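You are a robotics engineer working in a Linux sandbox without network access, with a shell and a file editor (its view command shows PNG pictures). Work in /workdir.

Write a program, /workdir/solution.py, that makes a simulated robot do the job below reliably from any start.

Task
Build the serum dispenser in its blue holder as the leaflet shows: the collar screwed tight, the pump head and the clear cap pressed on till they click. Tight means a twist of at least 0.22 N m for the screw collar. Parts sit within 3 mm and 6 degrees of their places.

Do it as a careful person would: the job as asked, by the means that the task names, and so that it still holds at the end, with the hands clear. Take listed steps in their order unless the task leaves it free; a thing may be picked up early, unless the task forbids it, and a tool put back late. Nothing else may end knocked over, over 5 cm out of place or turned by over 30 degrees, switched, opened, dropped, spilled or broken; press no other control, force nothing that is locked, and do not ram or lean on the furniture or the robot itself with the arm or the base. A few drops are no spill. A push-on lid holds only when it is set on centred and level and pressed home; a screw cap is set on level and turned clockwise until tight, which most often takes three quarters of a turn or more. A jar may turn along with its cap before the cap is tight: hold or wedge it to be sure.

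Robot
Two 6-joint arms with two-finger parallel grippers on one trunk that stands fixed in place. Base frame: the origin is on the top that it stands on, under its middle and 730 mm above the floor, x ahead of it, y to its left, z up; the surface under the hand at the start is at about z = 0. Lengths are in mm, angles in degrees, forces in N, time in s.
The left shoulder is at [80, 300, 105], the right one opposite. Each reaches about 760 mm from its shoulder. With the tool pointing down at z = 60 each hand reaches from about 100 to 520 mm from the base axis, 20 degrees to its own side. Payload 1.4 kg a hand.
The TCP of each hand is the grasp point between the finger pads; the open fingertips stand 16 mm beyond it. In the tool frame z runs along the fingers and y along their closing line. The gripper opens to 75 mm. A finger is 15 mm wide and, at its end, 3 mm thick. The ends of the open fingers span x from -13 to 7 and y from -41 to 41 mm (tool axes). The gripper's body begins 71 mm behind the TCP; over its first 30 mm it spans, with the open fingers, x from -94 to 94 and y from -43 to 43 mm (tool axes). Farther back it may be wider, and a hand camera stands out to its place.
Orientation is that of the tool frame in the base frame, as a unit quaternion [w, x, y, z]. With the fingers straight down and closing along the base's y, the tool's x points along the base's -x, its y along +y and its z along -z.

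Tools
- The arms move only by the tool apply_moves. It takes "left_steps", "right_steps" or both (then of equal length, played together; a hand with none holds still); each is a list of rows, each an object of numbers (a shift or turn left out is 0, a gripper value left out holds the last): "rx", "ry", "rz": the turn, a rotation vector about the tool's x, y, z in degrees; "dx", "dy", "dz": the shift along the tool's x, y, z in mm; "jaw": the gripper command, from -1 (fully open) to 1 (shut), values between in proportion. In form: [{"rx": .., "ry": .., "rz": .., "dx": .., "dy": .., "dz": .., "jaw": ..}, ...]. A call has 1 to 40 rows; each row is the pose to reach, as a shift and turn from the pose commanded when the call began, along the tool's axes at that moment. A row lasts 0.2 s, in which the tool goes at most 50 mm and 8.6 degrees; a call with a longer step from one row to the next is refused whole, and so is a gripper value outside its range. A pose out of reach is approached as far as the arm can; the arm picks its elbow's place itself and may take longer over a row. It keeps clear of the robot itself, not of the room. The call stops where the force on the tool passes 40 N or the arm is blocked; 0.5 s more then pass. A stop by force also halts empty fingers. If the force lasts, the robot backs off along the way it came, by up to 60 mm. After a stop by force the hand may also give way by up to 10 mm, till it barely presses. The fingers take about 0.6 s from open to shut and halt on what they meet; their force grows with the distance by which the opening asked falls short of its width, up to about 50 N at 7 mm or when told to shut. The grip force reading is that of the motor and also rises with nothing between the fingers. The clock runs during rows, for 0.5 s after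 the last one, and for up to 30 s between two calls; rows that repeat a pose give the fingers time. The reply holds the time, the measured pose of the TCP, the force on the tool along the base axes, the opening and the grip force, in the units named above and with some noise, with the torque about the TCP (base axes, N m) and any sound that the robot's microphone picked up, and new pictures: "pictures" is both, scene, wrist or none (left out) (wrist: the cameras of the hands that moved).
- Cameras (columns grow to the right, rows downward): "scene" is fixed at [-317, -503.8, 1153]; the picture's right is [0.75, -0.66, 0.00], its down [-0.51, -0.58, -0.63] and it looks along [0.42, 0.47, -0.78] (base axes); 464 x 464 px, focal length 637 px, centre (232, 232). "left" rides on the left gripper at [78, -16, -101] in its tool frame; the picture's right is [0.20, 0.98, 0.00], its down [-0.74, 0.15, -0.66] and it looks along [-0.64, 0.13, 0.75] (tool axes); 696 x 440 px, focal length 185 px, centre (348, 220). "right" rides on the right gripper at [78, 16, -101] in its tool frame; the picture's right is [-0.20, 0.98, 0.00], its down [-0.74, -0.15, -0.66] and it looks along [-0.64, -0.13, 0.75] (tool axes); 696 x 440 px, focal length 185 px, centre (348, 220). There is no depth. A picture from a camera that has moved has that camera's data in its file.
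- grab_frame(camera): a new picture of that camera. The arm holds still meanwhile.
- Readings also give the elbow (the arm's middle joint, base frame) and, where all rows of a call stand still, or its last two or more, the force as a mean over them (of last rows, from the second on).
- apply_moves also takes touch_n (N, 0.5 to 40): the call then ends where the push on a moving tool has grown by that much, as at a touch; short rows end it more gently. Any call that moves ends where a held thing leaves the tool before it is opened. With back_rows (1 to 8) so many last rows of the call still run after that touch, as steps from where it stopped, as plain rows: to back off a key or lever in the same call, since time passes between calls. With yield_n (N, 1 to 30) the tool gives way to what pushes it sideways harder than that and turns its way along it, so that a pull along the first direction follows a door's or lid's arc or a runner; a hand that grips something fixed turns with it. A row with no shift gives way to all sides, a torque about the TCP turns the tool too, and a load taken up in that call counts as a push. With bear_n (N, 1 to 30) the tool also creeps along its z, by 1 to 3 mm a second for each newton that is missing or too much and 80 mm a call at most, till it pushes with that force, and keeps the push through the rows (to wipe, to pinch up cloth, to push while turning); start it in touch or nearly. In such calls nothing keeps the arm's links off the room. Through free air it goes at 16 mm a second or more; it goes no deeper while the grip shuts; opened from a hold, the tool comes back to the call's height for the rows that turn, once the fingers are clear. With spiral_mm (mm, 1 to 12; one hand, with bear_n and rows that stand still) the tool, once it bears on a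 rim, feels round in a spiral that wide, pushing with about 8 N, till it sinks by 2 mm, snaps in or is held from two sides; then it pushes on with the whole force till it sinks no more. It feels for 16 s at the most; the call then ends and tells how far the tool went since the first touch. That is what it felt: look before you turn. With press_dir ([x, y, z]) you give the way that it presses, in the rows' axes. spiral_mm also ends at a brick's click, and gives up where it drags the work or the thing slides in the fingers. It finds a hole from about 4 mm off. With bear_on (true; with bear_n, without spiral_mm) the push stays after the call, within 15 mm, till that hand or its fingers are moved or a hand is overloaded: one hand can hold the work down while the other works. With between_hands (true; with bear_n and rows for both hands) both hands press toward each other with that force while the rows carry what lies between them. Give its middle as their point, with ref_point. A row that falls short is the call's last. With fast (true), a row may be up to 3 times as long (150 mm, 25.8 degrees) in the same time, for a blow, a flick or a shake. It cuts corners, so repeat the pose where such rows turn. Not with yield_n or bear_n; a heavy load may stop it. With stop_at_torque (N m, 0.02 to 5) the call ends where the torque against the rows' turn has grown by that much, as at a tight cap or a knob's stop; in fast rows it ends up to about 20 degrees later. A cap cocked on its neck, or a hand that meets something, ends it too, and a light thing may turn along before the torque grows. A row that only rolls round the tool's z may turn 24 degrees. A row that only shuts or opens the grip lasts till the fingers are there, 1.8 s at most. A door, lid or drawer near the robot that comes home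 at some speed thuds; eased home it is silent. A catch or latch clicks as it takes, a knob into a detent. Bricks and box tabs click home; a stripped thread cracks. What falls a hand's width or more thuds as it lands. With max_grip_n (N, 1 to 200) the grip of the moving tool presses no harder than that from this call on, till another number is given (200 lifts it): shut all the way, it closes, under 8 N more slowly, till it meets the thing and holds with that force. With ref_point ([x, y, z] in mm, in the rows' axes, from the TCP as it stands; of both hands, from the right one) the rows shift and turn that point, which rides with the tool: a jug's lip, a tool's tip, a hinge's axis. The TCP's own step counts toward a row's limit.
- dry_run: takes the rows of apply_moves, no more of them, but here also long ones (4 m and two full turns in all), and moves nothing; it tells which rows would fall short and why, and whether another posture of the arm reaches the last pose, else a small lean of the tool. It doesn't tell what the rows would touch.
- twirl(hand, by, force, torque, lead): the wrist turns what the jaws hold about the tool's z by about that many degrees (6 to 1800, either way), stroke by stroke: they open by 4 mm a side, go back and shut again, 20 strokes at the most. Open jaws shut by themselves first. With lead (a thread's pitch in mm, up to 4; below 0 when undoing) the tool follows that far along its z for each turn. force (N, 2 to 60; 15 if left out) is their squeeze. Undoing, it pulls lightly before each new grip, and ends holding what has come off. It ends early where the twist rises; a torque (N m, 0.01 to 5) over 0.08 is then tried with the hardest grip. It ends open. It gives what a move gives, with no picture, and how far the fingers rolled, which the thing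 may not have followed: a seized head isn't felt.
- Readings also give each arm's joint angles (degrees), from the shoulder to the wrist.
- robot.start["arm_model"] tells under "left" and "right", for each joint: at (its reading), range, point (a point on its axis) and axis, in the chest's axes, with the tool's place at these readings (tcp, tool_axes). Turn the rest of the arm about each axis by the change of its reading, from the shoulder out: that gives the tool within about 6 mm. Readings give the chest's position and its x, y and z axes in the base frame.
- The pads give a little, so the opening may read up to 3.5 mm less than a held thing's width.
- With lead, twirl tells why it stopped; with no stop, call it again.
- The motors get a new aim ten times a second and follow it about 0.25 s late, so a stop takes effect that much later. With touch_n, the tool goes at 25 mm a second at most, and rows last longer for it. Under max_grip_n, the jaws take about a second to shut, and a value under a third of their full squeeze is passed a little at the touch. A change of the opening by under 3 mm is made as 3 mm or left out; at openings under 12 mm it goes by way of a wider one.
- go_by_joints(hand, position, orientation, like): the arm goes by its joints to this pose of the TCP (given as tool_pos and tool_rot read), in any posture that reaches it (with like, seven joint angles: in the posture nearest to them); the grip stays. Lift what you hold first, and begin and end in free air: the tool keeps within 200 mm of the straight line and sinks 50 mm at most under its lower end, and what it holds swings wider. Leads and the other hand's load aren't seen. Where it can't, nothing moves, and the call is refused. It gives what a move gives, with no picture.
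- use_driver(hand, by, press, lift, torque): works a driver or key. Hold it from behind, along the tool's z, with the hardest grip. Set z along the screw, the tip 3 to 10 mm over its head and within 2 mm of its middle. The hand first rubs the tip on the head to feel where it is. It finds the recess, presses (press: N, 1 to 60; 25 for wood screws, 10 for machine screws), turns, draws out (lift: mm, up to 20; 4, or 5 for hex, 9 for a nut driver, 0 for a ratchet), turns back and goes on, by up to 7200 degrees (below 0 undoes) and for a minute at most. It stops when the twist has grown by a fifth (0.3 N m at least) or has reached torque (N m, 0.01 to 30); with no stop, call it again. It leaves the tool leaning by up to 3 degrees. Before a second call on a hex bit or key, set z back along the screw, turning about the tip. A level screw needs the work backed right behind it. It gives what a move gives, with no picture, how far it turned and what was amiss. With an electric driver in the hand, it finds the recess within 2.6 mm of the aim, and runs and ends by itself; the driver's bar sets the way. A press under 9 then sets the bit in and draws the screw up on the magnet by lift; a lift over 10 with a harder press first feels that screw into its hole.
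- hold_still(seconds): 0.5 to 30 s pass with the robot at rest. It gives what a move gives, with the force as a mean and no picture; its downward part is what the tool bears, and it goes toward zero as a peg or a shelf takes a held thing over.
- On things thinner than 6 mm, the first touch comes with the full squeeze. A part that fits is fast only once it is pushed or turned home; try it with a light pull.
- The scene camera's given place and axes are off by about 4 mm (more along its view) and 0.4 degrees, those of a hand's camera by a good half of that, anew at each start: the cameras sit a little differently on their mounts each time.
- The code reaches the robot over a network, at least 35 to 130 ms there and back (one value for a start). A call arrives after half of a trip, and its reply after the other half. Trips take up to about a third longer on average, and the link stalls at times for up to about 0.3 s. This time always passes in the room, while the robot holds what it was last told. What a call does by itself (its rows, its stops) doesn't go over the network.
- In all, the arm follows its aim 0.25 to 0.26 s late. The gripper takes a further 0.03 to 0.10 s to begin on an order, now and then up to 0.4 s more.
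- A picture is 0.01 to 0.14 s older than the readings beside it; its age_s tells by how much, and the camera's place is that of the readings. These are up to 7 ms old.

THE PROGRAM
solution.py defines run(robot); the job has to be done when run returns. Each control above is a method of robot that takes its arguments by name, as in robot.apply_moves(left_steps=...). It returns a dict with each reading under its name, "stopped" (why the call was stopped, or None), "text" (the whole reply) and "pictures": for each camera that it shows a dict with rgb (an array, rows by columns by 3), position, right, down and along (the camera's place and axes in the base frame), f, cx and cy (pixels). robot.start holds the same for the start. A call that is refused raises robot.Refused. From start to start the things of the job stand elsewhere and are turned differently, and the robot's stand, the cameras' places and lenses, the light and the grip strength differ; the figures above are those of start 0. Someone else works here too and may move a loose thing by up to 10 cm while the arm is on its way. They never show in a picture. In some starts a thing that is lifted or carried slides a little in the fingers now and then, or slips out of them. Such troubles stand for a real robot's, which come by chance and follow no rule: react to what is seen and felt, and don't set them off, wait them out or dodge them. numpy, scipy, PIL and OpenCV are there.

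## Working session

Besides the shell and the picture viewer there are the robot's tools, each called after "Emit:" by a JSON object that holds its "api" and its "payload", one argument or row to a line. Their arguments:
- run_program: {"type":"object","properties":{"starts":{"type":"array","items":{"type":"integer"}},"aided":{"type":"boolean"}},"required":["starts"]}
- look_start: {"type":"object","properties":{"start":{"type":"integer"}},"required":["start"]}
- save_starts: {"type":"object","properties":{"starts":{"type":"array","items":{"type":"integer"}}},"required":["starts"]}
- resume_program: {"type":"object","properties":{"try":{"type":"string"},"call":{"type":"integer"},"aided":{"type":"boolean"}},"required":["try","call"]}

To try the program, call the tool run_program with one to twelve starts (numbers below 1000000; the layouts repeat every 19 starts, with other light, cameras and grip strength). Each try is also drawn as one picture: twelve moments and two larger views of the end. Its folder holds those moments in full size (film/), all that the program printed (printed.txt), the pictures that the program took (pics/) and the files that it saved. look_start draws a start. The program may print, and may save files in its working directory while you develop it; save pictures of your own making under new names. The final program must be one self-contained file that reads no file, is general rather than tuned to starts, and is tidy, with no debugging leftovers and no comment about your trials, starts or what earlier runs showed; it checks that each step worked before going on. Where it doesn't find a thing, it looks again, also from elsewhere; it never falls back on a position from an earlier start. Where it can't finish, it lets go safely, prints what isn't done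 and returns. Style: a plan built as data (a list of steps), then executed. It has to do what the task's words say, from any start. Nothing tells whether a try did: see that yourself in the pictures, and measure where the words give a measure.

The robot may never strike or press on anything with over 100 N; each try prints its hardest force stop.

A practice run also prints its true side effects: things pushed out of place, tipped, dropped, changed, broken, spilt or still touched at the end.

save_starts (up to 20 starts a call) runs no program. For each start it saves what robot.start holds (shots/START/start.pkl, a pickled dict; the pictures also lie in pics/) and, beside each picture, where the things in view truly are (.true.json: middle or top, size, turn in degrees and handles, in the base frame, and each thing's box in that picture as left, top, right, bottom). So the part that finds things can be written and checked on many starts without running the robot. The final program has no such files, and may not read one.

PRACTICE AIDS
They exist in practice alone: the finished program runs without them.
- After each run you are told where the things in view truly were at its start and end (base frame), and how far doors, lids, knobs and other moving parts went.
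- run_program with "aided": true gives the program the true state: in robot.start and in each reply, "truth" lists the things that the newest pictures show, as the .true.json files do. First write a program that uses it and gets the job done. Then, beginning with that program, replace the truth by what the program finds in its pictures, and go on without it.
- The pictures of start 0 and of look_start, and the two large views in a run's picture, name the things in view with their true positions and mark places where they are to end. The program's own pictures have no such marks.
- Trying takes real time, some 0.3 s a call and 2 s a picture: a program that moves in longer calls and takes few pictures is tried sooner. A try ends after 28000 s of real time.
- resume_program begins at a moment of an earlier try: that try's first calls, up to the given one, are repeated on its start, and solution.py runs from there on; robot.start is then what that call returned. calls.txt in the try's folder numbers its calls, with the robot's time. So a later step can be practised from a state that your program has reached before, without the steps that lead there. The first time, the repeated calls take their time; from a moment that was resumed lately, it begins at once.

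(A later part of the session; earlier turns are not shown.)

```bash
cd /workdir; cat src/f_plan.py src/g_parts.py src/z_main.py
```

```text
# ------------------------------------------------------------------ keeping clear

# The hand as balls (x, y, z, radius) in its tool frame; a finger's y counts from its inner face.
FINGER_BALLS = np.array([(2, 1.5, 12, 4), (2, 3, 4, 6), (-8, 3, 4, 6), (1, 5, -8, 7), (-10, 5, -8, 7), (-20, 5, -8, 6),
                         (0, 7, -22, 9), (-16, 7, -22, 9), (-32, 7, -22, 9),
                         (-4, 12, -40, 14), (-28, 12, -40, 14), (-52, 12, -40, 14)], float)
BODY_BALLS = np.r_[grid([-84, -58, -32, -8], [-35, 0, 35], [-74], [19]),
                   [(-50, 0, -115, 45), (-45, 0, -160, 42), (-45, 0, -205, 42), (20, 0, -125, 18), (52, 0, -122, 18)]]
FINGERTIP = np.array([2.0, 0, 17])
PITCHES = np.arange(0, 41, 2.5)
CAMERA_BALL = np.array([7.0, 0, -4, 23])
SAFE_GAP = 18.0
TRAVEL_HEIGHT = 98.0    # above any loose part, wherever it may have been put


def hand_balls(arm, opening):
    fingers = [(FINGER_BALLS + [0, opening / 2, 0, 0]) * [1, side, 1, 1] for side in (-1, 1)]
    return np.concatenate([*fingers, BODY_BALLS, [CAMERA_BALL + np.r_[arm.mount[:3, 3], 0]]])


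def part_balls(shape, grip):
    """A held part as balls in the tool frame."""
    points = carry(grip, shape.corners[::4])
    return np.c_[points, np.ones(len(points))]


def clearance(bench, poses, balls, ignore=()):
    """For each pose of the tool, the smallest gap between the balls and anything that stands on the table."""
    middles = carry(poses, balls[:, :3])
    gaps, nearest = bench.clutter.query(middles, eps=0.2)
    gaps = gaps - bench.clutter_girth[nearest]
    for thing in bench.things + bench.frame:
        if thing not in ignore:
            gaps = np.minimum(gaps, thing.distance(middles))
    gaps = np.minimum(gaps, np.where(balls[:, 2] < -50, middles[..., 2], np.inf))
    return (gaps - balls[:, 3]).min(-1)


def crowding(gap):
    return (np.maximum(SAFE_GAP - gap, 0) / 6) ** 2


def strain(room):
    """The cost of working near the end of the arm's reach."""
    return np.where(room > 1, (np.maximum(12 - room, 0) / 6) ** 2, np.inf)


def route(bench, arm, goal, ignore=()):
    """Poses to pass on the way to the goal: up and inward as far as is needed to keep clear."""
    start = arm.pose
    balls = hand_balls(arm, arm.width if arm.held else arm.opening)
    if arm.held:
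        balls = np.r_[balls, part_balls(arm.held, arm.grip)]
    ends = clearance(bench, np.array([start, goal]), balls, ignore)
    best = (np.inf, [goal])
    floor = TRAVEL_HEIGHT + max((balls[:, 3] - balls[:, :3] @ pose[2, :3]).max() for pose in (start, goal))
    for height, radius in grid(floor + np.array([0, 30, 55, 80, -25, -50, -100]), [900, 420, 340, 260]):
        stops = []
        for pose in (start, goal):
            reach = (pose[:3, 3] - arm.foot) * [1, 1, 0]
            lifted = shift(z=max(height - pose[2, 3], 0)) @ pose
            while arm.solve(lifted)[1] < 2 and lifted[2, 3] > pose[2, 3]:
                lifted = shift(z=-min(15, lifted[2, 3] - pose[2, 3])) @ lifted
            inward = -unit(reach) * max(np.linalg.norm(reach) - radius, 0)
            stops.append([lifted, shift(*inward[:2], max(height - pose[2, 3], 0)) @ pose])
        stops = [start, *stops[0], *stops[1][::-1], goal]
        stops = [b for a, b in zip(stops, stops[1:]) if not np.allclose(a, b, atol=0.01)]
        poses = np.concatenate([arm.path(b, 25, a) for a, b in zip([start] + stops, stops)] + [[goal]])
        run = np.cumsum(np.linalg.norm(np.diff(poses[:, :3, 3], axis=0, prepend=[start[:3, 3]]), axis=1))
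        wanted = np.minimum(np.minimum(ends[0] + 0.15 * run, ends[1] + 0.15 * (run[-1] - run)), SAFE_GAP + 6)
        lack = max((wanted - clearance(bench, poses, balls, ignore)).max(), 0)
        beyond = (arm.solve(poses)[1] <= 0).sum()
        cost = lack ** 2 + run[-1] / 20 + 1e4 * beyond
        if cost < best[0]:
            best = (cost, stops)
            if lack < 0.5 and not beyond:
                break
    return best[1]


def travel(bench, arm, goal, ignore=()):
    for stop in route(bench, arm, goal, ignore):
        arm.move(stop, 25 if arm.held else 35)


def hand_at(tips, yaw, pitch):
    """The hand's pose that has its fingertips round that point, their lowest corner level with it."""
    raised = tips + np.multiply.outer(5 * np.sin(np.radians(pitch)), UP)
    return hand_pose(raised, yaw, pitch) @ shift(*-FINGERTIP)


def best_yaws(bench, arm, thing, heights, opening, ignore):
    """For each pitch, the best yaw for the fingertips to pass these heights over a thing's foot, and its cost."""
    swing = bearing(thing.at - arm.foot)
    yaws = swing + np.arange(-90, 91, 10.0)
    if thing.shape.symmetry:
        yaws = swing + wrap(bearing(thing.pose[:3, 0]) - swing + np.arange(0, 360, thing.shape.symmetry))
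    poses = shift(z=np.array(heights))[:, None, None] @ hand_at(thing.at, yaws, PITCHES[:, None])
    costs = strain(arm.solve(poses)[1].min(0)) + ((yaws - swing) / 50) ** 2
    costs += crowding(clearance(bench, poses, hand_balls(arm, opening), ignore).min(0))
    return yaws[costs.argmin(1)], costs.min(1)


def plan_hand(bench, places, opening, arms=None):
    """The arm, pitch and a yaw for each place that serve them all most easily; a place is (thing, heights, ignore)."""
    options = []
    for arm in arms or bench.workers:
        yaws, costs = zip(*(best_yaws(bench, arm, thing, heights, opening, ignore) for thing, heights, ignore in places))
        costs = np.sum(costs, axis=0) + (PITCHES / 12) ** 2
        best = costs.argmin()
        options.append((costs[best], arm, PITCHES[best], *np.array(yaws)[:, best]))
    cost, *choice = min(options, key=lambda option: option[0])
    if not np.isfinite(cost):
        raise Failed(f"the {places[0][0].shape.name} is out of reach")
    return choice


def plan_strokes(bench, tips, opening):
    """The arm, pitch and first yaw that allow the longest clockwise turn round the stack, and that turn."""
    options = []
    for arm in bench.workers:
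        yaws = bearing(tips - arm.foot) + np.arange(96, -97, -8.0)
        for pitch in (0, 2.5, 5, 7.5, 10, 15, 20):
            poses = hand_at(tips, yaws, pitch)
            gaps = clearance(bench, poses, hand_balls(arm, opening), [bench.holder, *bench.stack])
            free = np.r_[False, (arm.solve(poses)[1] > 4) & (gaps > SAFE_GAP), False]
            for first, end in np.flatnonzero(np.diff(free)).reshape(-1, 2):
                span = yaws[first] - yaws[end - 1]
                options.append((span - 4 * pitch, arm, pitch, yaws[first], span))
    if not options or max(option[0] for option in options) < 0:
        raise Failed("the hand has no room to turn round the stack")
    return max(options, key=lambda option: option[0])[1:]


def swoop(poses):
    """For poses of the hand near the table, the poses that lead down to them from an easier pitch."""
    ahead = np.cross(poses[..., :3, 1], UP)
    pitch = np.degrees(np.arctan2((poses[..., :3, 2] * ahead).sum(-1), -poses[..., 2, 2]))
    return np.array([shift(z=rise) @ poses @ twist(np.multiply.outer((pitch - 10) * share, [0, 1, 0, 0, 0, 0]))
                     for rise, share in ((75, 0.5), (40, 0.15), (0, 0))])


def swoop_costs(bench, arm, poses, opening, ignore):
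    """What it costs to swoop down to each pose; infinite where the arm can't."""
    steepness = -poses[..., 2, 2]
    costs, gaps, steep = np.full(steepness.shape, np.inf), np.zeros(steepness.shape), steepness > 0.35
    if steep.any():
        gaps[steep] = clearance(bench, swoop(poses[steep]), hand_balls(arm, opening), ignore).min(0)
    free = gaps > 6
    if free.any():
        costs[free] = strain(arm.solve(swoop(poses[free]))[1].min(0)) + crowding(gaps[free]) + 1 / steepness[free]
    return costs


def side_holds(arm, thing, part):
    """The poses of the hand, in a lying part's frame, in which the fingers shut on its handle and nothing else."""
    overlap = min((thing.pose @ shift(z=part.handle))[2, 3] - 2, 10)
    yaws, pitches = grid([0, 180], np.arange(-120, 121, 6)).T
    holds = hand_pose(part.handle * UP, yaws, pitches) @ shift(*(overlap * UP - FINGERTIP))
    balls = hand_balls(arm, part.width + 8)
    return holds[(thing.shape.distance(carry(holds, balls[:, :3])) - balls[:, 3]).min(1) > 0]


def plan_set_down(bench, thing, holds, opening, arms):
    """The arm, the hold and the place on the table that bring a thing nearest to standing.

    Where no hold serves both its pose and an upright one, it is first laid where one does.
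    """
    shape = thing.shape
    rights_itself = np.degrees(np.arctan(shape.solids[0][0].x / shape.height))
    rests = np.array([shape.resting(tilt) for tilt in (0, rights_itself, *shape.tilts)])
    stands = upright(bench.bare_spots(thing)[:, None], np.arange(0, 360, 30.0)).reshape(-1, 4, 4)
    places = (stands @ rests[:, None]).reshape(-1, 4, 4)
    hands = np.r_[[thing.pose], places][:, None] @ holds
    costs = np.stack([swoop_costs(bench, arm, hands, opening, [thing]) for arm in arms], 1)
    to_grip, costs = costs[0] if thing in bench.things else 0, costs[1:]
    to_go = np.repeat([0, 5] + [500] * len(shape.tilts), len(stands))
    for _ in range(2):
        by_hold = (costs + to_go[:, None, None]).min(0, initial=np.inf)
        to_go = np.minimum(to_go, 15 + (costs + by_hold).min((1, 2)))
    yaws = np.stack([wrap(bearing(hands[..., :3, 1]) - 90 - bearing(hands[..., :3, 3] - arm.foot)) for arm in arms], 1)
    totals = to_grip + costs + to_go[:, None, None] + ((yaws[1:] - yaws[0]) / 80) ** 2
    if not np.isfinite(totals).any():
        raise Failed(f"there is no way to set the {shape.name} down")
    place, arm, hold = np.unravel_index(totals.argmin(), totals.shape)
    return arms[arm], holds[hold], places[place]


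# ------------------------------------------------------------------ the parts

@dataclass(frozen=True)
class Part:
    """How a part is held and how it goes in. Heights in the stack are those of its foot above the table."""
    shape: Shape
    width: float            # what the gripper reads when it holds the part
    tips: float             # how far above the part's foot the fingertips end
    handle: float           # how far from its foot it is gripped when it has fallen over
    squeeze: float
    meets_at: float         # where it first can touch the stack
    let_go_at: float        # the fingers carry it no deeper
    seat: float
    push: float             # the most force with which it is pushed in
    pressed: tuple = None   # a tight fit is pressed home with the fingertips: (height on the part, opening)
    clicks: bool = False
    shows: float = 0.4      # the least clarity of its outline on the stack
    slack: float = 2.2      # how far from its seat it may seem to be

    @property
    def opening(self):
        return min(self.width + 18, JAW_SPAN)

    @property
    def above(self):
        """The height over the part's foot at which the fingertips are clear of it."""
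        return self.shape.height + 12


PARTS = {part.shape: part for part in (
    Part(CASE, width=39.6, tips=48, handle=61, squeeze=30, meets_at=38, let_go_at=10, seat=10, push=4),
    Part(CARTRIDGE, width=29.6, tips=70, handle=70, squeeze=40, meets_at=92, let_go_at=26, seat=14, push=28,
         pressed=(88, 19), shows=0.5),
    Part(INSERT, width=4.8, tips=30, handle=38, squeeze=50, meets_at=102, let_go_at=88, seat=88, push=28,
         pressed=(25.3, 9), shows=0.37),
    Part(COLLAR, width=41, tips=7, handle=16, squeeze=30, meets_at=103.5, let_go_at=88, seat=88, push=11),
    Part(SPRING, width=10.8, tips=4, handle=7, squeeze=25, meets_at=133.5, let_go_at=114, seat=114, push=4,
         shows=0.16, slack=5),
    Part(HEAD, width=20.8, tips=8, handle=16, squeeze=50, meets_at=133.5, let_go_at=119.5, seat=119.5, push=28,
         pressed=(25, 9), clicks=True),
    Part(CAP, width=39.8, tips=16, handle=28, squeeze=35, meets_at=116, let_go_at=107, seat=107, push=28,
         pressed=(42, 24), clicks=True, shows=0.32))}


# ------------------------------------------------------------------ the plan

PLAN = (
    ("find the holder and the parts", Builder.survey),
    ("stand the case in the holder", Builder.fit_part, CASE),
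    ("push the cartridge into the case", Builder.fit_part, CARTRIDGE),
    ("press the pump insert into the cartridge", Builder.fit_part, INSERT),
    ("set the collar on the case's neck", Builder.fit_part, COLLAR),
    ("screw the collar tight", Builder.screw_tight, COLLAR),
    ("set the spring over the pump's stem", Builder.fit_part, SPRING),
    ("press the pump head on till it clicks", Builder.fit_part, HEAD),
    ("press the cap on till it clicks", Builder.fit_part, CAP),
    ("take the hands clear", Builder.park),
)


def run(robot):
    builder = Builder(robot)
    for number, (words, skill, *arguments) in enumerate(PLAN):
        try:
            skill(builder, *arguments)
        except (Failed, robot.Refused) as trouble:
            builder.withdraw()
            print(f"Stopped: {trouble}. Not done: {'; '.join(step[0] for step in PLAN[number:])}.")
            return
        print(f"Done: {words}.")
```

```bash
cd /workdir; cat src/h_skills.py
```

```text
# ------------------------------------------------------------------ the work

ATTEMPTS = 5
ENOUGH_POINTS = 30          # of a held part's outline, for its fit to be trusted
LOOK_HEIGHT = 62.0          # of the fingertips at the first look at a part
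PADS = shift(2, 0, 8)       # in the tool frame
THREAD_PITCH = 3.0
TIGHT_SEAT = 82.0           # the collar's height when it is screwed down
TWIST_PER_DEGREE = 0.155    # N m for each degree that the hand trails its aim about the upright
TIGHT_TWIST = 0.5           # beyond the twist of the free run


def glance(view, thing, others, span):
    """A thing that rests near its known place, as the picture shows it; None if it is not there."""
    others = [other for other in others if other is not thing]
    guess = search([view], thing, span, 1.5, others, np.arange(-9, 10, 3) if thing.symmetry else (0,))[1]
    found, seen = fit_on_table([view], guess, others, 2)
    tone = tone_scores([view], thing.shape, found.pose[None])[0]
    return found if seen.count > 12 and seen.match > 0.28 and tone > 0.03 else None


class Builder:
    """The skills that build the dispenser."""

    def __init__(self, robot):
        self.bench = Bench(robot)
        self.arm = self.bench.arms[0]
        self.axis = None        # the foot of the stack's axis, as the working arm last saw it
        self.yaw = None         # of the hand over the stack
        self.first_grip = None  # the held part in the tool frame, as it was gripped or has slid since

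    # ---- seeing

    def in_hand(self, view):
        return [Thing(self.arm.held, view.tool @ self.arm.grip)] if self.arm.held else []

    def see_gripped(self, thing, height):
        """Measures the grip on a part that still rests on the table, drawn to the middle between the fingers."""
        arm, view = self.arm, self.bench.look(self.arm)

        def aside(pose):
            return (inv(view.tool) @ pose @ shift(z=height))[1, 3]

        thing = thing.moved(shift(*view.tool[:2, 1] * (arm.middle - aside(thing.pose))))
        found, seen = fit_on_table([view], thing, self.bench.things, 2)
        if seen.count >= ENOUGH_POINTS:
            thing, arm.middle = found, aside(found.pose)
        arm.held, arm.held_width = thing.shape, arm.width
        arm.grip = self.first_grip = inv(view.tool) @ thing.pose

    def see_held(self, view):
        """Measures how the held part sits in the fingers, and whether it has slid down in them."""
        thing, pads = Thing(self.arm.held, view.tool @ self.first_grip), view.tool @ PADS
        seen = fit([view], [thing], pads, [0.3, 0.7, 1, 0.7, 0.3, 1.5], self.bench.things)
        if seen.count < ENOUGH_POINTS:
            return
        self.arm.grip = inv(view.tool) @ seen.motion @ thing.pose
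        least = seen.match + 0.15
        for drop in shift(z=-np.arange(3, 13, 3.0)):
            slid = fit([view], [thing.moved(drop)], drop @ pads, [0.3, 1.5, 1, 1, 0.3, 1.5], self.bench.things)
            if slid.match > least:
                least = slid.match
                self.arm.grip = self.first_grip = inv(view.tool) @ slid.motion @ drop @ thing.pose

    def see_stack(self, view):
        """Measures where the holder is for this arm, and where the stack stands in it."""
        bench, held = self.bench, self.in_hand(view)
        drift = fit([view], [bench.holder], bench.holder.pose, [0.15, 0.15, 0.3, 1, 1, 0.7], bench.stack + held).motion
        stack = [thing.moved(drift) for thing in bench.stack]
        if stack:
            seen = fit([view], stack, stack[0].pose, [0, 0, 2, 1, 1, 0], [bench.holder.moved(drift)] + held)
            for thing in bench.stack:
                thing.pose = inv(drift) @ seen.motion @ drift @ thing.pose
        base = (bench.stack or [bench.holder])[0]
        self.axis = drift @ upright(base.at * [1, 1, 0], bearing(base.pose[:3, 0]))
        return drift

    def measure(self, part, heights):
        """The height, near one of those given, at which a part sits on the stack; None if it is not seen there.

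        Where the first look fails, the hand turns and looks again from another side.
        """
        arm = self.arm
        spread = [0.3, 0.3, 0, 0.25, 0.25, 2] if self.bench.stack else [0, 0, 3, 1.5, 1.5, 1]
        for again in (False, True):
            if again:
                self.turn_aside()
            view = self.bench.look(arm)
            drift = self.see_stack(view)
            others = [thing.moved(drift) for thing in self.bench.things]
            guesses = [Thing(part.shape, self.axis @ shift(z=height)) for height in heights]
            fitted = [guess.moved(fit([view], [guess], guess.pose, spread, others).motion) for guess in guesses]
            scores = [clarity([view], thing, others) for thing in fitted]
            if max(scores) > part.shows:
                return (inv(self.axis) @ fitted[np.argmax(scores)].pose)[2, 3]
        return None

    def hunt(self, shape):
        """Looks for a loose part, standing or lying: round the hand first, then all over the table."""
        bench = self.bench
        tours = [(self.arm, self.arm.pose[:3, 3] * [1, 1, 0], 160)] + [(arm, bench.holder.at, 420) for arm in bench.workers]
        for arm, middle, radius in tours:
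            self.use(arm)
            views, found, reach, spots = [], None, middle - arm.foot, bench.free_spots(middle, radius)
            for pose in viewpoints(arm, arm.foot + unit(reach) * np.clip(np.linalg.norm(reach), 280, 380)):
                if not found and clearance(bench, pose, hand_balls(arm, arm.opening)) > SAFE_GAP:
                    travel(bench, arm, pose)
                    views.append(bench.look(arm))
                    found = len(views) > 2 and find(views, shape, [0], spots, bench.things, 2 * FOUND_SCORE)
            found = found or find(views, shape, [0, *shape.tilts], spots, bench.things, FOUND_SCORE)
            if found:
                bench.loose[shape] = found
                return
        raise Failed(f"the {shape.name} was not found")

    # ---- moving

    def use(self, arm):
        """Parks the arm that worked last if it is the other one's turn."""
        if arm is not self.arm:
            self.park()
            self.arm = arm

    def park(self):
        poses = (ring_pose(self.arm, swing * self.arm.outward) for swing in (25, -25, -50))
        goal = next(pose for pose in poses if np.linalg.norm((pose[:3, 3] - self.bench.holder.at)[:2]) > 150)
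        travel(self.bench, self.arm, goal)

    def turn_aside(self):
        """Turns the empty hand about the upright, to the side where it has more room."""
        arm = self.arm
        poses = upright(arm.pose[:3, 3] + 5 * UP, np.array([-40.0, 40.0])) @ shift(*-arm.pose[:3, 3]) @ arm.pose
        gaps = clearance(self.bench, poses, hand_balls(arm, arm.opening), self.bench.stack)
        costs = strain(arm.solve(poses)[1]) + crowding(gaps)
        if costs.min() < 5:
            arm.move(poses[costs.argmin()])

    def let_go(self, opening, rise):
        """Takes the push off, opens the fingers and draws the hand straight up."""
        arm = self.arm
        arm.held = None
        arm.relax()
        arm.set_jaw(opening)
        arm.move(shift(z=rise) @ arm.pose, 10)

    def carrying(self, foot, yaw):
        """The pose of the hand, at about that yaw, that stands the held part on that foot."""
        arm = self.arm
        spin = yaw + 90 - bearing((foot @ inv(arm.grip))[:3, 1])
        if arm.held.symmetry:
            spin -= wrap(spin, arm.held.symmetry)
        return foot @ upright(np.zeros(3), spin) @ inv(arm.grip)

    def over_stack(self, height):
        return self.carrying(self.axis @ shift(z=height), self.yaw)

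    @property
    def foot_height(self):
        return (inv(self.axis) @ self.arm.pose @ self.arm.grip)[2, 3]

    @property
    def stack_top(self):
        return max(thing.at[2] + thing.shape.height for thing in [self.bench.holder, *self.bench.stack])

    def on_stack(self, shape, height):
        base = (self.bench.stack or [self.bench.holder])[0]
        return Thing(shape, shift(z=height - base.at[2]) @ base.pose)

    # ---- taking from the table

    def take(self, part, stations, height):
        """Grips a loose part that far from its foot, following it by eye through three poses of the hand."""
        bench, arm, thing = self.bench, self.arm, self.bench.loose[part.shape]
        arm.opening = part.opening
        travel(bench, arm, stations[0])
        far, near, hold = inv(thing.pose) @ stations
        try:
            for station, rise, span, speed in ((far, 0, 12, 12), (near, 0, 6, 12), (hold, 5, 3, 8)):
                arm.move(shift(z=rise) @ thing.pose @ station, speed)
                seen = glance(bench.look(arm), thing, bench.things, span)
                if seen is None:
                    raise Failed(f"the {part.shape.name} was not where it had been")
                thing.pose = seen.pose
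            arm.settle(shift(z=3) @ thing.pose @ hold)
            arm.nudge((thing.pose @ hold)[:3, 3] - arm.pose[:3, 3])
            arm.set_jaw(0, part.squeeze, 7)
            if abs(arm.width - part.width) > 3:
                raise Failed(f"the {part.shape.name} was not gripped")
        except Failed:
            arm.set_jaw(part.opening)
            arm.move(thing.pose @ far, 12)
            raise
        finally:
            del bench.loose[part.shape]
        self.see_gripped(thing, height)

    def set_down(self, part, place):
        """Carries the held part to a place on the table, feels it touch and lets go."""
        arm = self.arm
        goal = place @ inv(arm.grip)
        far, near, _ = swoop(goal)
        travel(self.bench, arm, far)
        arm.move(near, 8)
        arm.move(shift(z=14) @ goal, 8)
        arm.settle(shift(z=12) @ goal, 1.5)
        arm.feed(22, 3)
        left = Thing(part.shape, place)
        self.bench.loose[part.shape] = left if left.lies else Thing(part.shape, upright(place[:3, 3] * [1, 1, 0], bearing(place[:3, 1])))
        self.let_go(part.opening, 15)
        arm.move(far, 12)

    def stand_up(self, part):
        """Grips a part that has fallen over and sets it on its foot, or lays it where that can be done."""
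        bench, thing = self.bench, self.bench.loose[part.shape]
        arm, hold, place = plan_set_down(bench, thing, side_holds(self.arm, thing, part), part.opening, bench.workers)
        self.use(arm)
        self.take(part, swoop(thing.pose @ hold), part.handle)
        arm.move(swoop(arm.pose)[0], 8)
        self.set_down(part, place)

    def free_hand(self):
        """Sets down whatever the hand still holds."""
        arm = self.arm
        if arm.held:
            part, thing = PARTS[arm.held], Thing(arm.held, arm.pose @ arm.grip)
            self.set_down(part, plan_set_down(self.bench, thing, inv([arm.grip]), part.opening, [arm])[2])

    def pick(self, part):
        """Finds a part, stands it up if it lies, and grips it so that it can go on the stack."""
        bench, shape = self.bench, part.shape
        if shape not in bench.loose:
            self.hunt(shape)
        for _ in range(3):
            if bench.loose[shape].lies:
                self.stand_up(part)
        thing = bench.loose[shape]
        if thing.lies:
            raise Failed(f"the {shape.name} could not be stood up")
        heights = np.array([max(LOOK_HEIGHT, part.above + 20), part.above - 4, part.tips])
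        at_stack = part.tips + np.array([part.let_go_at, max(self.stack_top, part.meets_at) + 8])
        places = [(thing, heights, [thing]), (self.on_stack(shape, 0), at_stack, [thing, bench.holder, *bench.stack])]
        arm, pitch, yaw, self.yaw = plan_hand(bench, places, part.opening)
        self.use(arm)
        self.take(part, shift(z=heights) @ hand_at(thing.at, yaw, pitch), part.tips)

    # ---- putting on the stack

    def line_up(self, height, within):
        """Brings the held part to that height over the stack's axis by eye."""
        arm = self.arm
        arm.move(self.over_stack(height), 8)
        arm.nudge(np.zeros(3))
        for gain in (1, 1, 0.8, 0.7, 0.6, 0.6, 0.5, 0.5, 0):
            view = self.bench.look(arm)
            self.see_held(view)
            self.see_stack(view)
            goal = self.over_stack(height)
            miss = carry(self.axis, height * UP[None])[0] - (view.tool @ arm.grip)[:3, 3]
            if np.linalg.norm(turn_of(goal[:3, :3] @ arm.pose[:3, :3].T)) > 1.5:
                arm.move(goal, 8)
                arm.nudge(np.zeros(3))
            elif gain and np.linalg.norm(miss * [1, 1, 0.15]) > within * (2 - gain):
                arm.nudge(gain * miss)
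            else:
                break

    def push_in(self, part, feel):
        """Pushes the lined-up part in, if need be feeling for the way; tells whether it went in."""
        arm = self.arm
        clicks, depth = arm.clicks, part.let_go_at - (3 if part.let_go_at == part.seat else 0)
        if not feel:
            arm.feed(self.foot_height - depth, part.push)
        if arm.clicks == clicks and self.foot_height > part.let_go_at + 3 and (feel or not part.pressed):
            arm.relax()
            arm.feel_round(min(part.push, 10), 3)
            if arm.clicks == clicks:
                arm.feed(self.foot_height - depth, part.push)
        return arm.clicks > clicks or self.foot_height < (part.meets_at + part.let_go_at) / 2 + 3

    def put(self, part):
        """Carries the held part to the stack and leaves it there; gives the height at which it left the fingers."""
        arm = self.arm
        self.axis = self.on_stack(part.shape, 0).pose
        clear = max(self.stack_top, part.meets_at) + 6
        travel(self.bench, arm, self.over_stack(clear + 6))
        with suppress(Slipped):
            for feel in (False, True, True):
                if clear > part.meets_at + 6:
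                    self.line_up(clear, 1.2)
                self.line_up(part.meets_at + 6, 0.45)
                if self.push_in(part, feel):
                    break
                arm.relax()
                arm.move(self.over_stack(clear), 8)
            else:
                raise Failed(f"the {part.shape.name} did not go in")
        height = self.foot_height
        self.let_go(part.opening, part.above - part.tips + 3)
        return height

    def press(self, part, height):
        """Presses a part on the stack home with the fingertips."""
        bench, (spot, opening) = self.bench, part.pressed
        thing = self.on_stack(part.shape, 0)
        start = height + part.above
        arm, pitch, yaw = plan_hand(bench, [(thing, [start, part.seat + spot], [bench.holder, *bench.stack])],
                                    opening, [self.arm])
        arm.move(shift(z=max(start - (arm.pose @ shift(*FINGERTIP))[2, 3], 0)) @ arm.pose, 10)
        arm.opening = opening
        goal = hand_at(self.axis[:3, 3] + (start - 6) * UP, yaw, pitch)
        arm.move(goal, 10)
        arm.settle(goal)
        arm.feed(start - 6 - part.seat - spot + 3, 30)
        arm.relax()
        arm.move(shift(z=4) @ goal, 10)
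        arm.set_jaw(part.opening)

    def seat(self, part, left_at, clicks):
        """Checks that a part sits in its place on the stack, and presses it home if it does not yet."""
        highest = max(left_at, part.seat) + 7 if part.pressed else part.seat + 1
        for presses_left in (2, 1, 0):
            height = self.measure(part, np.arange(part.seat, highest, 3))
            clicked = part.clicks and self.arm.clicks > clicks
            if height is None:
                if clicked:
                    return
                raise Failed(f"the {part.shape.name} is not seen on the stack")
            if abs(height - part.seat) < part.slack and (clicked or not part.clicks or not presses_left):
                return
            if not (part.pressed and presses_left):
                raise Failed(f"the {part.shape.name} does not go home")
            self.press(part, height)

    def fit_part(self, shape):
        """Fetches a part, puts it in its place on the stack and checks that it sits there."""
        part = PARTS[shape]
        for _ in range(ATTEMPTS):
            try:
                self.free_hand()
                self.pick(part)
                clicks = self.arm.clicks
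                self.seat(part, self.put(part), clicks)
            except Failed as trouble:
                print(f"Trying again: {trouble}.")
            else:
                self.bench.stack.append(self.on_stack(shape, part.seat))
                return
        raise Failed(f"the {shape.name} could not be put in")

    # ---- screwing

    def twist_on(self, hold, angle, rows):
        """Turns the gripped collar clockwise to that angle from the pose hold; gives the twist that it takes."""
        arm, middle = self.arm, self.axis[:3, 3]
        goal = upright(middle, -angle) @ shift(*-middle) @ hold
        arm.lean(shift(z=arm.pose[2, 3] - goal[2, 3]) @ goal, 4, rows)
        return TWIST_PER_DEGREE * turn_of(arm.pose[:3, :3] @ goal[:3, :3].T)[2]

    def screw_tight(self, shape):
        """Screws the collar down stroke by stroke, then tightens it in small steps to a measured twist."""
        bench, part = self.bench, PARTS[shape]
        height = bench.stack.pop().at[2]
        arm, pitch, yaw, span = plan_strokes(bench, self.axis[:3, 3] + (height + part.tips) * UP, part.opening)
        bench.stack.append(self.on_stack(shape, height))
        self.use(arm)
        arm.opening = part.opening
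        travel(bench, arm, hand_at(self.axis[:3, 3] + (height + part.above + 14) * UP, yaw, pitch), bench.stack)
        bench.stack.pop()
        free_run, twist, turned, down = [0.14], 0.0, 0.0, False
        while twist < np.median(free_run) + TIGHT_TWIST:
            if turned > 1500:
                raise Failed(f"the {shape.name} does not get tight")
            goal = hand_at(self.axis[:3, 3] + (height + part.tips) * UP, yaw, pitch)
            arm.move(goal, 10)
            arm.settle(goal, 1.2)
            arm.set_jaw(0, 50 if down else part.squeeze, 7)
            hold, angle = arm.pose, 0.0
            while angle < span and twist < np.median(free_run) + TIGHT_TWIST:
                angle = min(angle + (2 if down else 16), span)
                twist = self.twist_on(hold, angle, 1)
                if not down and twist > np.median(free_run) + 0.12:
                    down = True
                    arm.set_jaw(0, 50, 3)
                elif not down:
                    free_run.append(twist)
            turned += angle
            height = max(height - THREAD_PITCH * angle / 360, TIGHT_SEAT)
            if angle < span or twist >= np.median(free_run) + TIGHT_TWIST:
                self.twist_on(hold, angle - twist / TWIST_PER_DEGREE - 4, 2)
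            arm.relax()
            arm.set_jaw(part.opening)
        arm.move(shift(z=part.above - part.tips + 14) @ arm.pose, 10)
        height = self.measure(part, (TIGHT_SEAT, TIGHT_SEAT + 3, part.seat))
        bench.stack.append(self.on_stack(shape, TIGHT_SEAT))
        if height is None or height > TIGHT_SEAT + 2:
            raise Failed(f"the {shape.name} is not screwed down")

    def survey(self):
        self.bench.survey((CASE, CARTRIDGE, COLLAR, HEAD, CAP, INSERT, SPRING))

    def withdraw(self):
        """Leaves nothing in the fingers and takes the hand away, as far as that can be done."""
        with suppress(Failed, self.bench.robot.Refused):
            self.free_hand()
        with suppress(Failed, self.bench.robot.Refused):
            if not self.arm.held and self.bench.clutter:
                self.let_go(min(self.arm.width + 18, JAW_SPAN), 10)
                self.park()
```

```bash
cd /workdir; cat dev/hook.py dev/spy.py dev/w.py dev/w2.py; cat dev/p1.py; cat dev/lib.py
```

```text
import pickle,glob,json,copy,time as _time
class Log:
    def __init__(s,robot,base=0):
        s._r=robot; s.start=robot.start; s.Refused=robot.Refused; s.log=[('start',{},robot.start)]; s.base=base
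    def __getattr__(s,n):
        f=getattr(s._r,n)
        def g(**kw):
            r=f(**kw); s.log.append((n,kw,r)); return r
        return g
    @property
    def n(s): return s.base+len(s.log)-1
    def save(s): pickle.dump(s.log,open('log.pkl','wb'))
np.set_printoptions(precision=2,suppress=True,linewidth=170)
_CL=('Bench','Arm','View','Thing','Sighting','Part','Builder','Fit')
class _P(pickle.Pickler):
    def persistent_id(s,o):
        if type(o).__name__ in ('Log','Tape','Fake'): return ('robot',)
        if isinstance(o,Shape): return ('shape',o.name)
        if isinstance(o,type) and o.__name__ in _CL: return ('cls',o.__name__)
        if isinstance(o,np.ndarray) and o.shape[:2] in((440,696),(464,464)) and id(o) not in s.keep: return ('none',)
class _U(pickle.Unpickler):
    def find_class(s,m,n):
        return globals()[n] if n in _CL else super().find_class(m,n)
    def persistent_load(s,p):
        if p[0]=='none': return None
        if p[0]=='cls': return globals()[p[1]]
        return s.robot if p[0]=='robot' else next(v for v in globals().values() if isinstance(v,Shape) and v.name==p[1])
def dump(b,name):
    with open(name,'wb') as f:
        p=_P(f); p.keep={id(v.rgb) for v in getattr(b,'bench',b).views if name.startswith('ck1_')}; p.dump(b)
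def undump(name,robot):
    u=_U(open(name,'rb')); u.robot=robot; b=u.load()
    for v in getattr(b,'bench',b).views: v.__dict__.pop('tones',None); v.__dict__.pop('hidden',None)
    return b
class Tape:
    """plays logged replies back"""
    def __init__(s,L): s.L=L; s.k=0; s.start=L[0][2]
    def __getattr__(s,n):
        def g(**kw):
            s.k+=1; assert s.L[s.k][0]==n,(s.k,n,s.L[s.k][0]); return s.L[s.k][2]
        return g
def draw(v,things,c=None,half=None,size=300,others=(),text=''):
    C=things[0].middle if c is None else np.asarray(c,float); half=half or max(things[0].shape.height*.7,things[0].shape.radius*1.2)+6
    a=C-v.eye; D=np.linalg.norm(a); a=a/D; r=unit(np.cross(a,UP)); d=np.cross(a,r); g=(np.arange(size)-size/2+.5)/(size/2)*half
    im=sample(np.ascontiguousarray(v.rgb[:,:,::-1]),v.pixels(C+g[None,:,None]*r+g[:,None,None]*d),cv2.INTER_CUBIC).copy()
    for t,col in zip(things,[(0,255,0),(0,255,255),(255,255,0),(255,0,255)]*3):
        P=v.trace(t,list(things)+list(others))[0]-v.eye; uv=np.c_[P@r,P@d]/(P@a)[:,None]*D/half*size/2+size/2-.5
        for u in uv: cv2.circle(im,(int(u[0]*16),int(u[1]*16)),13,col,-1,cv2.LINE_AA,4)
    cv2.putText(im,text,(3,14),0,.45,(0,0,0),3); cv2.putText(im,text,(3,14),0,.45,(0,255,255),1)
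    return im
def sheet(ims,n,name):
    ims=ims+[ims[0]*0]*(-len(ims)%n); cv2.imwrite(name,np.vstack([np.hstack(ims[i:i+n]) for i in range(0,len(ims),n)]))

# ---- dev logging
import builtins,traceback
LAST=[None]; IM=[]; LINES=[]; R=[None]
def say(*a): LINES.append(f'{R[0].n:4d} '+' '.join(str(x) for x in a))
def print(*a): say('##',*a); builtins.print(R[0].n,*a)
def r1(x): return np.round(np.asarray(x,float),1)
def spy(owner,name,after):
    f=getattr(owner,name) if owner else globals()[name]
    def g(*a,**k):
        pre=after(None,True,*a,**k)
        try: r=f(*a,**k)
        except Failed as e: say(name,'FAILED',e); raise
        after(r,pre,*a,**k); return r
    if owner: setattr(owner,name,g)
    else: globals()[name]=g
FITS=[]
_fit=fit
def fit(*a,**k):
    r=_fit(*a,**k); FITS.append(r); del FITS[:-12]; return r
def fs(f): return f'm{f.match:.2f}/{f.count}'
def _glance(r,pre,view,thing,others,span):
    if pre is True: return 0
    say('glance',thing.shape.name,None if r is None else r1((r.at-thing.at)[:2]),fs(FITS[-1]),'tone %.2f'%tone_scores([view],thing.shape,(r or thing).pose[None])[0],'tip z %.1f'%(view.tool@shift(*FINGERTIP))[2,3],'w',view.width)
    if r is None or view.width<PARTS[thing.shape].width+5: IM.append(draw(view,[r or thing],half=50 if r else 110,size=220,text=f'{R[0].n} glance'))
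spy(None,'glance',_glance)
def _gr(r,pre,b,thing,h):
    if pre is True: return thing.pose
    v=LAST[0]; thing=b.in_hand(v)[0]; say('gripped',r1((thing.pose-pre)[:2,3]),fs(FITS[-1]),'in tool',r1((b.arm.grip@shift(z=h))[:3,3]),'w',b.arm.width,b.arm.reply[b.arm.side+'_grasp_force'])
    IM.append(draw(v,[thing],half=50,size=220,text=f'{R[0].n} gripped'))
spy(Builder,'see_gripped',_gr)
TRUTH={}; SEEN=['square outer case','serum cartridge','pump insert','return spring','screw collar','pump head','clear cap']
_grab=Bench.look
def look(b,arm):
    v=LAST[0]=_grab(b,arm)
    for t in R[0].log[-1][2].get('truth') or []:
        now=np.r_[t['centre'],t['tilt']]; was=TRUTH.get(t['name']); TRUTH[t['name']]=now
        if was is not None and np.abs(now-was).max()>1.5:
            say('      TRUE',t['name'],now,'(was',was,')' if not arm.held else ') est %s'%r1(Thing(arm.held,v.tool@arm.grip).middle))
    return v
Bench.look=look
def _held(r,pre,b,view):
    if pre is True: FITS.clear(); return b.first_grip
    c=shift(2,0,8); say('  held',r1(twist_of(inv(c)@b.arm.grip@inv(pre)@c)),fs(FITS[0]),*['%.2f'%f.match for f in FITS[1:]],'SLID' if b.first_grip is not pre else '','w',b.arm.width)
spy(Builder,'see_held',_held)
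def _stack(r,pre,b,view):
    if pre is True: return 0
    n=2 if b.bench.stack else 1; H=b.bench.holder.pose
    say('  stack drift',r1((r@H)[:3,3]-H[:3,3]),'case',r1(twist_of(inv(H)@b.bench.stack[0].pose)[2:5]) if n==2 else '',*[fs(f) for f in FITS[-n:]],'| foot',r1((inv(b.axis)@view.tool@b.arm.grip)[:3,3]) if b.arm.held else '','tilt %.1f'%tilt_of(view.tool@b.arm.grip) if b.arm.held else '')
spy(Builder,'see_stack',_stack)
def _line(r,pre,b,h,w):
    if pre is True: return 0
    v=LAST[0]; t=b.in_hand(v)
    if w<1: IM.append(draw(v,t+[b.bench.holder]+b.bench.stack,c=t[0].at,half=55,size=220,text=f'{R[0].n} lined'))
spy(Builder,'line_up',_line)
CL=[]; _cl=clarity
def clarity(*a): CL.append(_cl(*a)); return CL[-1]
def _meas(r,pre,b,part,hs):
    if pre is True: CL.clear(); return 0
    shape=part.shape; say('measure',shape.name,None if r is None else round(r,1),np.round(CL,2))
    t=Thing(shape,b.axis@shift(z=hs[0] if r is None else r)); IM.append(draw(LAST[0],[t,b.bench.holder]+b.bench.stack,c=t.at+UP*shape.height*.7,half=55,size=220,text=f'{R[0].n} sits'))
spy(Builder,'measure',_meas)
TR=[]
_lean=Arm.lean
def lean(arm,goal,push=0.0,rows=1):
    r=_lean(arm,goal,push,rows); P=arm.pose@(arm.grip if arm.held else shift(*FINGERTIP))
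    TR.append(f"{P[2,3]:.1f}@{push:.0f}/{arm.reply[arm.side+'_contact_force'][2]:.0f}"+(' '+arm.reply['heard'] if 'heard' in arm.reply else '')+(' STOP '+r if r else '')); return r
Arm.lean=lean
def _feed(r,pre,arm,*a,**k):
    if pre is True: TR.clear(); return arm.pose
    say('feed',r1(a),' '.join(TR),'| side',r1((arm.pose-pre)[:2,3]),'w',arm.width)
spy(Arm,'feed',_feed)
def _feel(r,pre,arm,*a):
    if pre is True: return arm.pose
    say('spiral',r1((arm.pose-pre)[:3,3]),arm.reply['stopped'],arm.reply.get('heard',''))
spy(Arm,'feel_round',_feel)
def _settle(r,pre,arm,goal,*a):
    if pre is True: return (R[0].n,goal[:3,3]-arm.pose[:3,3])
    say('  settle',r1(pre[1]),'->',r1(goal[:3,3]-arm.pose[:3,3]),R[0].n-pre[0])
spy(Arm,'settle',_settle)
def _plan(r,pre,*a,**k):
    if pre is True: return 0
    say('plan',r[0].side,r1(r[1:]))
spy(None,'plan_hand',_plan); spy(None,'plan_strokes',_plan)
def _tw(r,pre,b,hold,angle,rows):
    if pre is True: return 0
    s=f"{angle:.0f}:{r:.2f}/{b.arm.reply[b.arm.side+'_ft_torque'][2]:.2f}"+(' '+b.arm.reply['heard'] if 'heard' in b.arm.reply else '')
    if LINES and 'twist' in LINES[-1]: LINES[-1]+=' '+s
    else: say('twist z %.1f w %.1f'%((b.arm.pose@shift(*FINGERTIP))[2,3],b.arm.width),s)
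spy(Builder,'twist_on',_tw)
_cand=candidates
def candidates(views,shape,tilt,*a):
    F=list(_cand(views,shape,tilt,*a)); say('  cand',shape.name,tilt,len(views),*['%.2f%s'%(s,t.spot[:2].round()) for s,t in F]); return F
def pitch_of(P): return np.degrees(np.arctan2(P[:3,2]@np.cross(P[:3,1],UP),-P[2,2]))
def desc(arm,P): r=P[:3,3]-arm.foot; return 'r %.0f yaw %.0f pitch %.0f z %.0f'%(np.hypot(*r[:2]),wrap(bearing(P[:3,1])-90-bearing(r)),pitch_of(P),P[2,3])
def _psd(r,pre,bench,t,*a):
    if pre is True: return 0
    say('plan set down',r[0].side,desc(r[0],t.pose@r[1]),'->',desc(r[0],r[2]@r[1]),'tilt %.0f'%tilt_of(r[2]),r1(r[2][:2,3]))
spy(None,'plan_set_down',_psd)
def _hunt(r,pre,b,shape):
    if pre is True: return 0
    t=b.bench.loose[shape]; say('hunt',shape.name,r1(t.middle),'tilt %.0f dir %.0f'%(tilt_of(t.pose),bearing(t.pose[:3,2])))
    IM.append(draw(LAST[0],[t],half=80,size=220,text=f'{R[0].n} hunt'))
spy(Builder,'hunt',_hunt)
_take=Arm.take
def take(arm,reply):
    if R[0] and reply.get('heard') and reply is not getattr(arm,'reply',None): say('HEARD',reply['heard'])
    return _take(arm,reply)
Arm.take=take
def play_plan(robot,ck=None,n=0,first=0,last=99,extra=None):
    R[0]=robot=Log(robot,n)
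    if ck:
        b=undump(ck,robot)
        for a in b.bench.arms: a.take(robot.start)
    else: b=Builder(robot)
    t0=_time.time()
    try:
        for number,(words,skill,*args) in list(enumerate(PLAN))[first:last]:
            say('=====',number,words)
            getattr(b,skill.__name__)(*args)
            say('time',round(_time.time()-t0),'robot',b.arm.reply['t'])
            keep=b.bench.sightings; b.bench.sightings=[]; dump(b,f'ck{number+1}_{robot.n}.pkl'); b.bench.sightings=keep
        if extra: extra(b)
        builtins.print('ALL DONE',robot.n,round(_time.time()-t0))
    except Failed as e: print('STOPPED',words,e); b.withdraw()
    except Exception: say(traceback.format_exc()); builtins.print(traceback.format_exc()[-600:])
    finally:
        robot.save(); open('spy.txt','w').write('\n'.join(LINES)+'\n')
        if IM: sheet(IM,7,'spy.png')
def run(robot): play_plan(robot)
def strip(b):
    part=PARTS[COLLAR]; arm,pitch,yaw,span=plan_strokes(b.bench,b.axis[:3,3]+89*UP,part.opening)
    g=hand_at(b.axis[:3,3]+89*UP,yaw-40,pitch); arm.move(shift(z=40)@g); arm.move(g,10); arm.settle(g); arm.set_jaw(0,200,7); hold=arm.pose
    say('grip',arm.reply['left_grasp_force'])
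    for a in range(2,50,2): b.twist_on(hold,a,2)
    b.let_go(part.opening,40); b.bench.stack.pop(); b.measure(COLLAR,(82,))
def run(robot): play_plan(robot,glob.glob('/workdir/runs/027_start0/ck6_*')[0],325,0,0,strip)
from lib import *
import resource
def pitch_of(P): return np.degrees(np.arctan2(P[:3,2]@np.cross(P[:3,1],UP),-P[2,2]))
def desc(arm,P): r=P[:3,3]-arm.foot; return 'r %.0f yaw %.0f pitch %.0f z %.0f'%(np.hypot(*r[:2]),wrap(bearing(P[:3,1])-90-bearing(r)),pitch_of(P),P[2,3])
rng=np.random.default_rng(0)
for run,sh,tilt,at,yaw in (('030_start6',CASE,90,(348,36),32),('030_start15',CASE,90,(353,294),73),('029_start5',INSERT,64,(74,-92),50),('029_start5',INSERT,111,(74,-92),50),('030_start6',CARTRIDGE,90,(348,36),100),('030_start6',HEAD,90,(348,36),100),('030_start6',SPRING,90,(348,36),-100),('030_start6',COLLAR,90,(348,36),0),('030_start6',CAP,90,(348,36),200)):
    b,V=views_of(run,1); bench=b.bench; bench.views=[v for k,v in V.items() if k<=int(glob.glob(run_dir(run)+'/ck1_*')[0].split('_')[-1][:-4]) and v.arm in bench.workers]
    t=bench.loose[sh]=Thing(sh,upright([*at,0],yaw)@sh.resting(tilt)); part=PARTS[sh]
    print(run,sh.name,tilt,bench.bare_spots(t)[:,:2].round().tolist())
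    for _ in range(3):
        t0=time.time()
        try: arm,hold,place=plan_set_down(bench,t,side_holds(b.arm,t,part),part.opening,bench.workers)
        except Failed as e: print(e); break
        print('  ',arm.side,desc(arm,t.pose@hold),'->',desc(arm,place@hold),'tilt %.0f'%tilt_of(place),place[:2,3].round(),'%.0fs'%(time.time()-t0),resource.getrusage(0).ru_maxrss//1024)
        t=bench.loose[sh]=Thing(sh,place)
        if not t.lies: break
"""loads src/*.py into this namespace + replay helpers"""
import sys,glob,pickle,json,time
sys.path.insert(0,'/workdir/dev')
for _f in sorted(glob.glob('/workdir/src/[a-z]_*.py')): exec(compile(open(_f).read(),_f,'exec'))
from show import grid as tile, virt
np.set_printoptions(precision=2,suppress=True,linewidth=190)
class Fake:
    def __init__(s,start): s.start=start
def survey_log(s): return pickle.load(open(f"/workdir/runs/{'009' if s<10 else '010'}_start{s}/log.pkl",'rb'))
def run_log(name): return pickle.load(open(run_dir(name)+'/log.pkl','rb'))
def replay(L):
    rb=Fake(L[0][2]); arms={s:Arm(rb,s) for s in ('left','right')}; V=[]; T={}
    for k,(n,kw,r) in enumerate(L):
        if 'left_tool_pos' in r:
            for a in arms.values(): a.take(r)
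        for c,p in (r.get('pictures') or {}).items():
            if c!='scene': v=View(arms[c],p); v.k=k; V.append(v)
        tr=r.get('truth') or []
        for t in tr: T[t['name']]=t
    return arms,V,T
NAMES={'square outer case':CASE,'serum cartridge':CARTRIDGE,'pump insert':INSERT,'return spring':SPRING,'screw collar':COLLAR,'pump head':HEAD,'clear cap':CAP}
exec(open('/workdir/dev/hook.py').read())
def views_of(run,ck=1):
    """the run's builder after step ck, and its views by call number"""
    b=undump(glob.glob(f'{run_dir(run)}/ck{ck}_*')[0],None); arms={a.side:a for a in b.bench.arms}; V={}; L=run_log(run)
    for k,(n,kw,r) in enumerate(L):
        if 'left_tool_pos' in r and k:
            for a in arms.values():
                if n!='apply_moves' or a.side+'_steps' in kw: a.take(r)
        if n=='grab_frame':
            v=View(arms[kw['camera']],r['pictures'][kw['camera']]); v.k=k; v.truth={NAMES[t['name']]:t for t in r.get('truth') or [] if t['name'] in NAMES}; V[k]=v
    return b,V
def run_dir(name):
    import os
    return f'/workdir/runs/{name}' if os.path.isdir(f'/workdir/runs/{name}') else glob.glob(f'/workdir/runs/{name}*')[0]
def as_view(d):
    v=View.__new__(View); v.__dict__.update(d); return v
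SH={s.name:s for s in PARTS}
```

```bash
cd /workdir; for r in 030_start6 030_start15; do echo == $r; ls runs/$r; grep -n -i -E "left the tool|slip" runs/$r/calls.txt runs/$r/spy.txt | cut -c1-250 | head; sed -n 1,30p runs/$r/spy.txt | cut -c1-200; done; echo; grep -n -E "^ *1[5-9][0-9] " runs/029_start5/spy.txt | cut -c1-200 | head -40
```

```text
== 030_start6
calls.txt
ck1_50.pkl
film
film.png
log.pkl
pics
printed.txt
solution.py
spy.png
spy.txt
runs/030_start6/spy.txt:10:  67 ## the right arm was stopped on its way: stopped in row 6 (right hand): the held thing left the tool; the commanded pose is now the measured one; trying again
   0 ===== 0 find the holder and the parts
  50 time 286 robot 68.0
  50 ===== 1 stand the case in the holder
  50 plan right [10.  67.2 89.7]
  55 glance case [-0.2 -0.1] m0.89/170 tone 0.71 tip z 114.6 w 58.0
  57 glance case [0.2 0.4] m0.88/169 tone 0.76 tip z 87.0 w 58.0
  59 glance case [ 0.1 -0. ] m0.82/165 tone 0.71 tip z 53.1 w 58.0
  63   settle [-0.8  0.8 -1.2] -> [ 0.4 -0.4 -0.7] 4
  66 gripped [-0.2 -0.1] m0.82/107 in tool [ 1.  -0.2 17.9] w 39.8 29.5
  67 ## the right arm was stopped on its way: stopped in row 6 (right hand): the held thing left the tool; the commanded pose is now the measured one; trying again
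  75       TRUE square outer case [345.  34.  20.  90.] (was [348.  -3.  41.   0.] ) est [253.6  50.8  85.7]
  75 see_held FAILED the case has left the fingers
  75 line_up FAILED the case has left the fingers
  75 ## the case has left the fingers; trying again
 100 hunt case [330.   24.2   0. ] was None
 100 plan right [10.  30.8 89.7]
 103 glance case [-10.6  -7.8] m0.42/176 tone 0.31 tip z 114.0 w 57.6
 105 glance case [6.8 6. ] m0.42/167 tone 0.61 tip z 87.9 w 57.6
 107 glance case [ 1.4 -2.8] m0.34/169 tone 0.53 tip z 56.5 w 57.6
 110   settle [-0.3 -2.3 -4.6] -> [ 0.6 -0.4 -0.1] 3
 115 ## the case was not gripped; trying again
 115 ## STOPPED stand the case in the holder the case could not be put in
== 030_start15
calls.txt
ck1_50.pkl
film
film.png
log.pkl
pics
printed.txt
solution.py
spy.png
spy.txt
runs/030_start15/spy.txt:10:  64 ## the left arm was stopped on its way: stopped in row 7 (left hand): the held thing left the tool; the commanded pose is now the measured one; trying again
   0 ===== 0 find the holder and the parts
  50 time 284 robot 69.1
  50 ===== 1 stand the case in the holder
  50 plan left [ 2.5 -5.3 -0.1]
  53 glance case [ 0.2 -0.7] m0.69/171 tone 0.69 tip z 115.0 w 58.0
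  55 glance case [-0.1  0.3] m0.69/168 tone 0.67 tip z 91.4 w 58.0
  57 glance case [0.4 0.4] m0.75/164 tone 0.66 tip z 55.0 w 58.0
  60   settle [-0.1 -0.4 -3.9] -> [-0.4  0.3  0. ] 3
  63 gripped [-0.2 -0.4] m0.71/107 in tool [ 1.3 -0.5 16.6] w 39.6 29.5
  64 ## the left arm was stopped on its way: stopped in row 7 (left hand): the held thing left the tool; the commanded pose is now the measured one; trying again
  70       TRUE square outer case [359. 292.  20.  90.] (was [307. 227.  41.   0.] ) est [293.1 102.   84.6]
  70 see_held FAILED the case has left the fingers
  70 line_up FAILED the case has left the fingers
  70 ## the case has left the fingers; trying again
  90 hunt case [335.9 262.5   0. ] was None
  90 plan left [ 2.5 30.8 -0.1]
  94 glance case None m0.24/181 tone 0.20 tip z 115.1 w 57.4
 126 hunt case [336.2 263.6  -0. ] was [335.9 262.5   0. ]
 126 ## the case was not where it had been; trying again
 126 ## STOPPED stand the case in the holder the case could not be put in

54: 152   settle [ 0.4  0.7 -0.2] -> [0.3 0.  0.3] 1
55: 169 feed [19.5 30. ] 113.8@0/2 112.9@0/5 112.7@2/4 112.7@4/5 112.8@7/6 112.9@10/13 112.5@12/14 110.0@15/16 107.2@16/16 107.0@16/19 103.4@19/18 101.7@19/22 101.6@21/23 100.7@23/24 100.5@24/26 100.7
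56: 173       TRUE serum cartridge [250.   0.  58.   1.] (was [250.  -1.  69.   1.] )
57: 173   stack drift [-0.5  0.   0.3] case [-0.4  0.2 -0.3] m0.92/173 m0.75/148 | foot  
58: 173 measure cartridge 13.4 m0.94/67 m0.94/67 m0.48/76 m0.47/85 m0.53/86 m0.47/87 m0.43/88
59: 173 time 401 robot 312.0
60: 173 ===== 3 press the pump insert into the cartridge
61: 173 plan right [ 7.5 77.8 58.3]
62: 178       TRUE pump insert [ 80. -92.  17.  63.] (was [127. -20.  23.   0.] )
63: 178 glance pump insert None m0.02/114 tone -0.03 tip z 78.4 w 22.9
```

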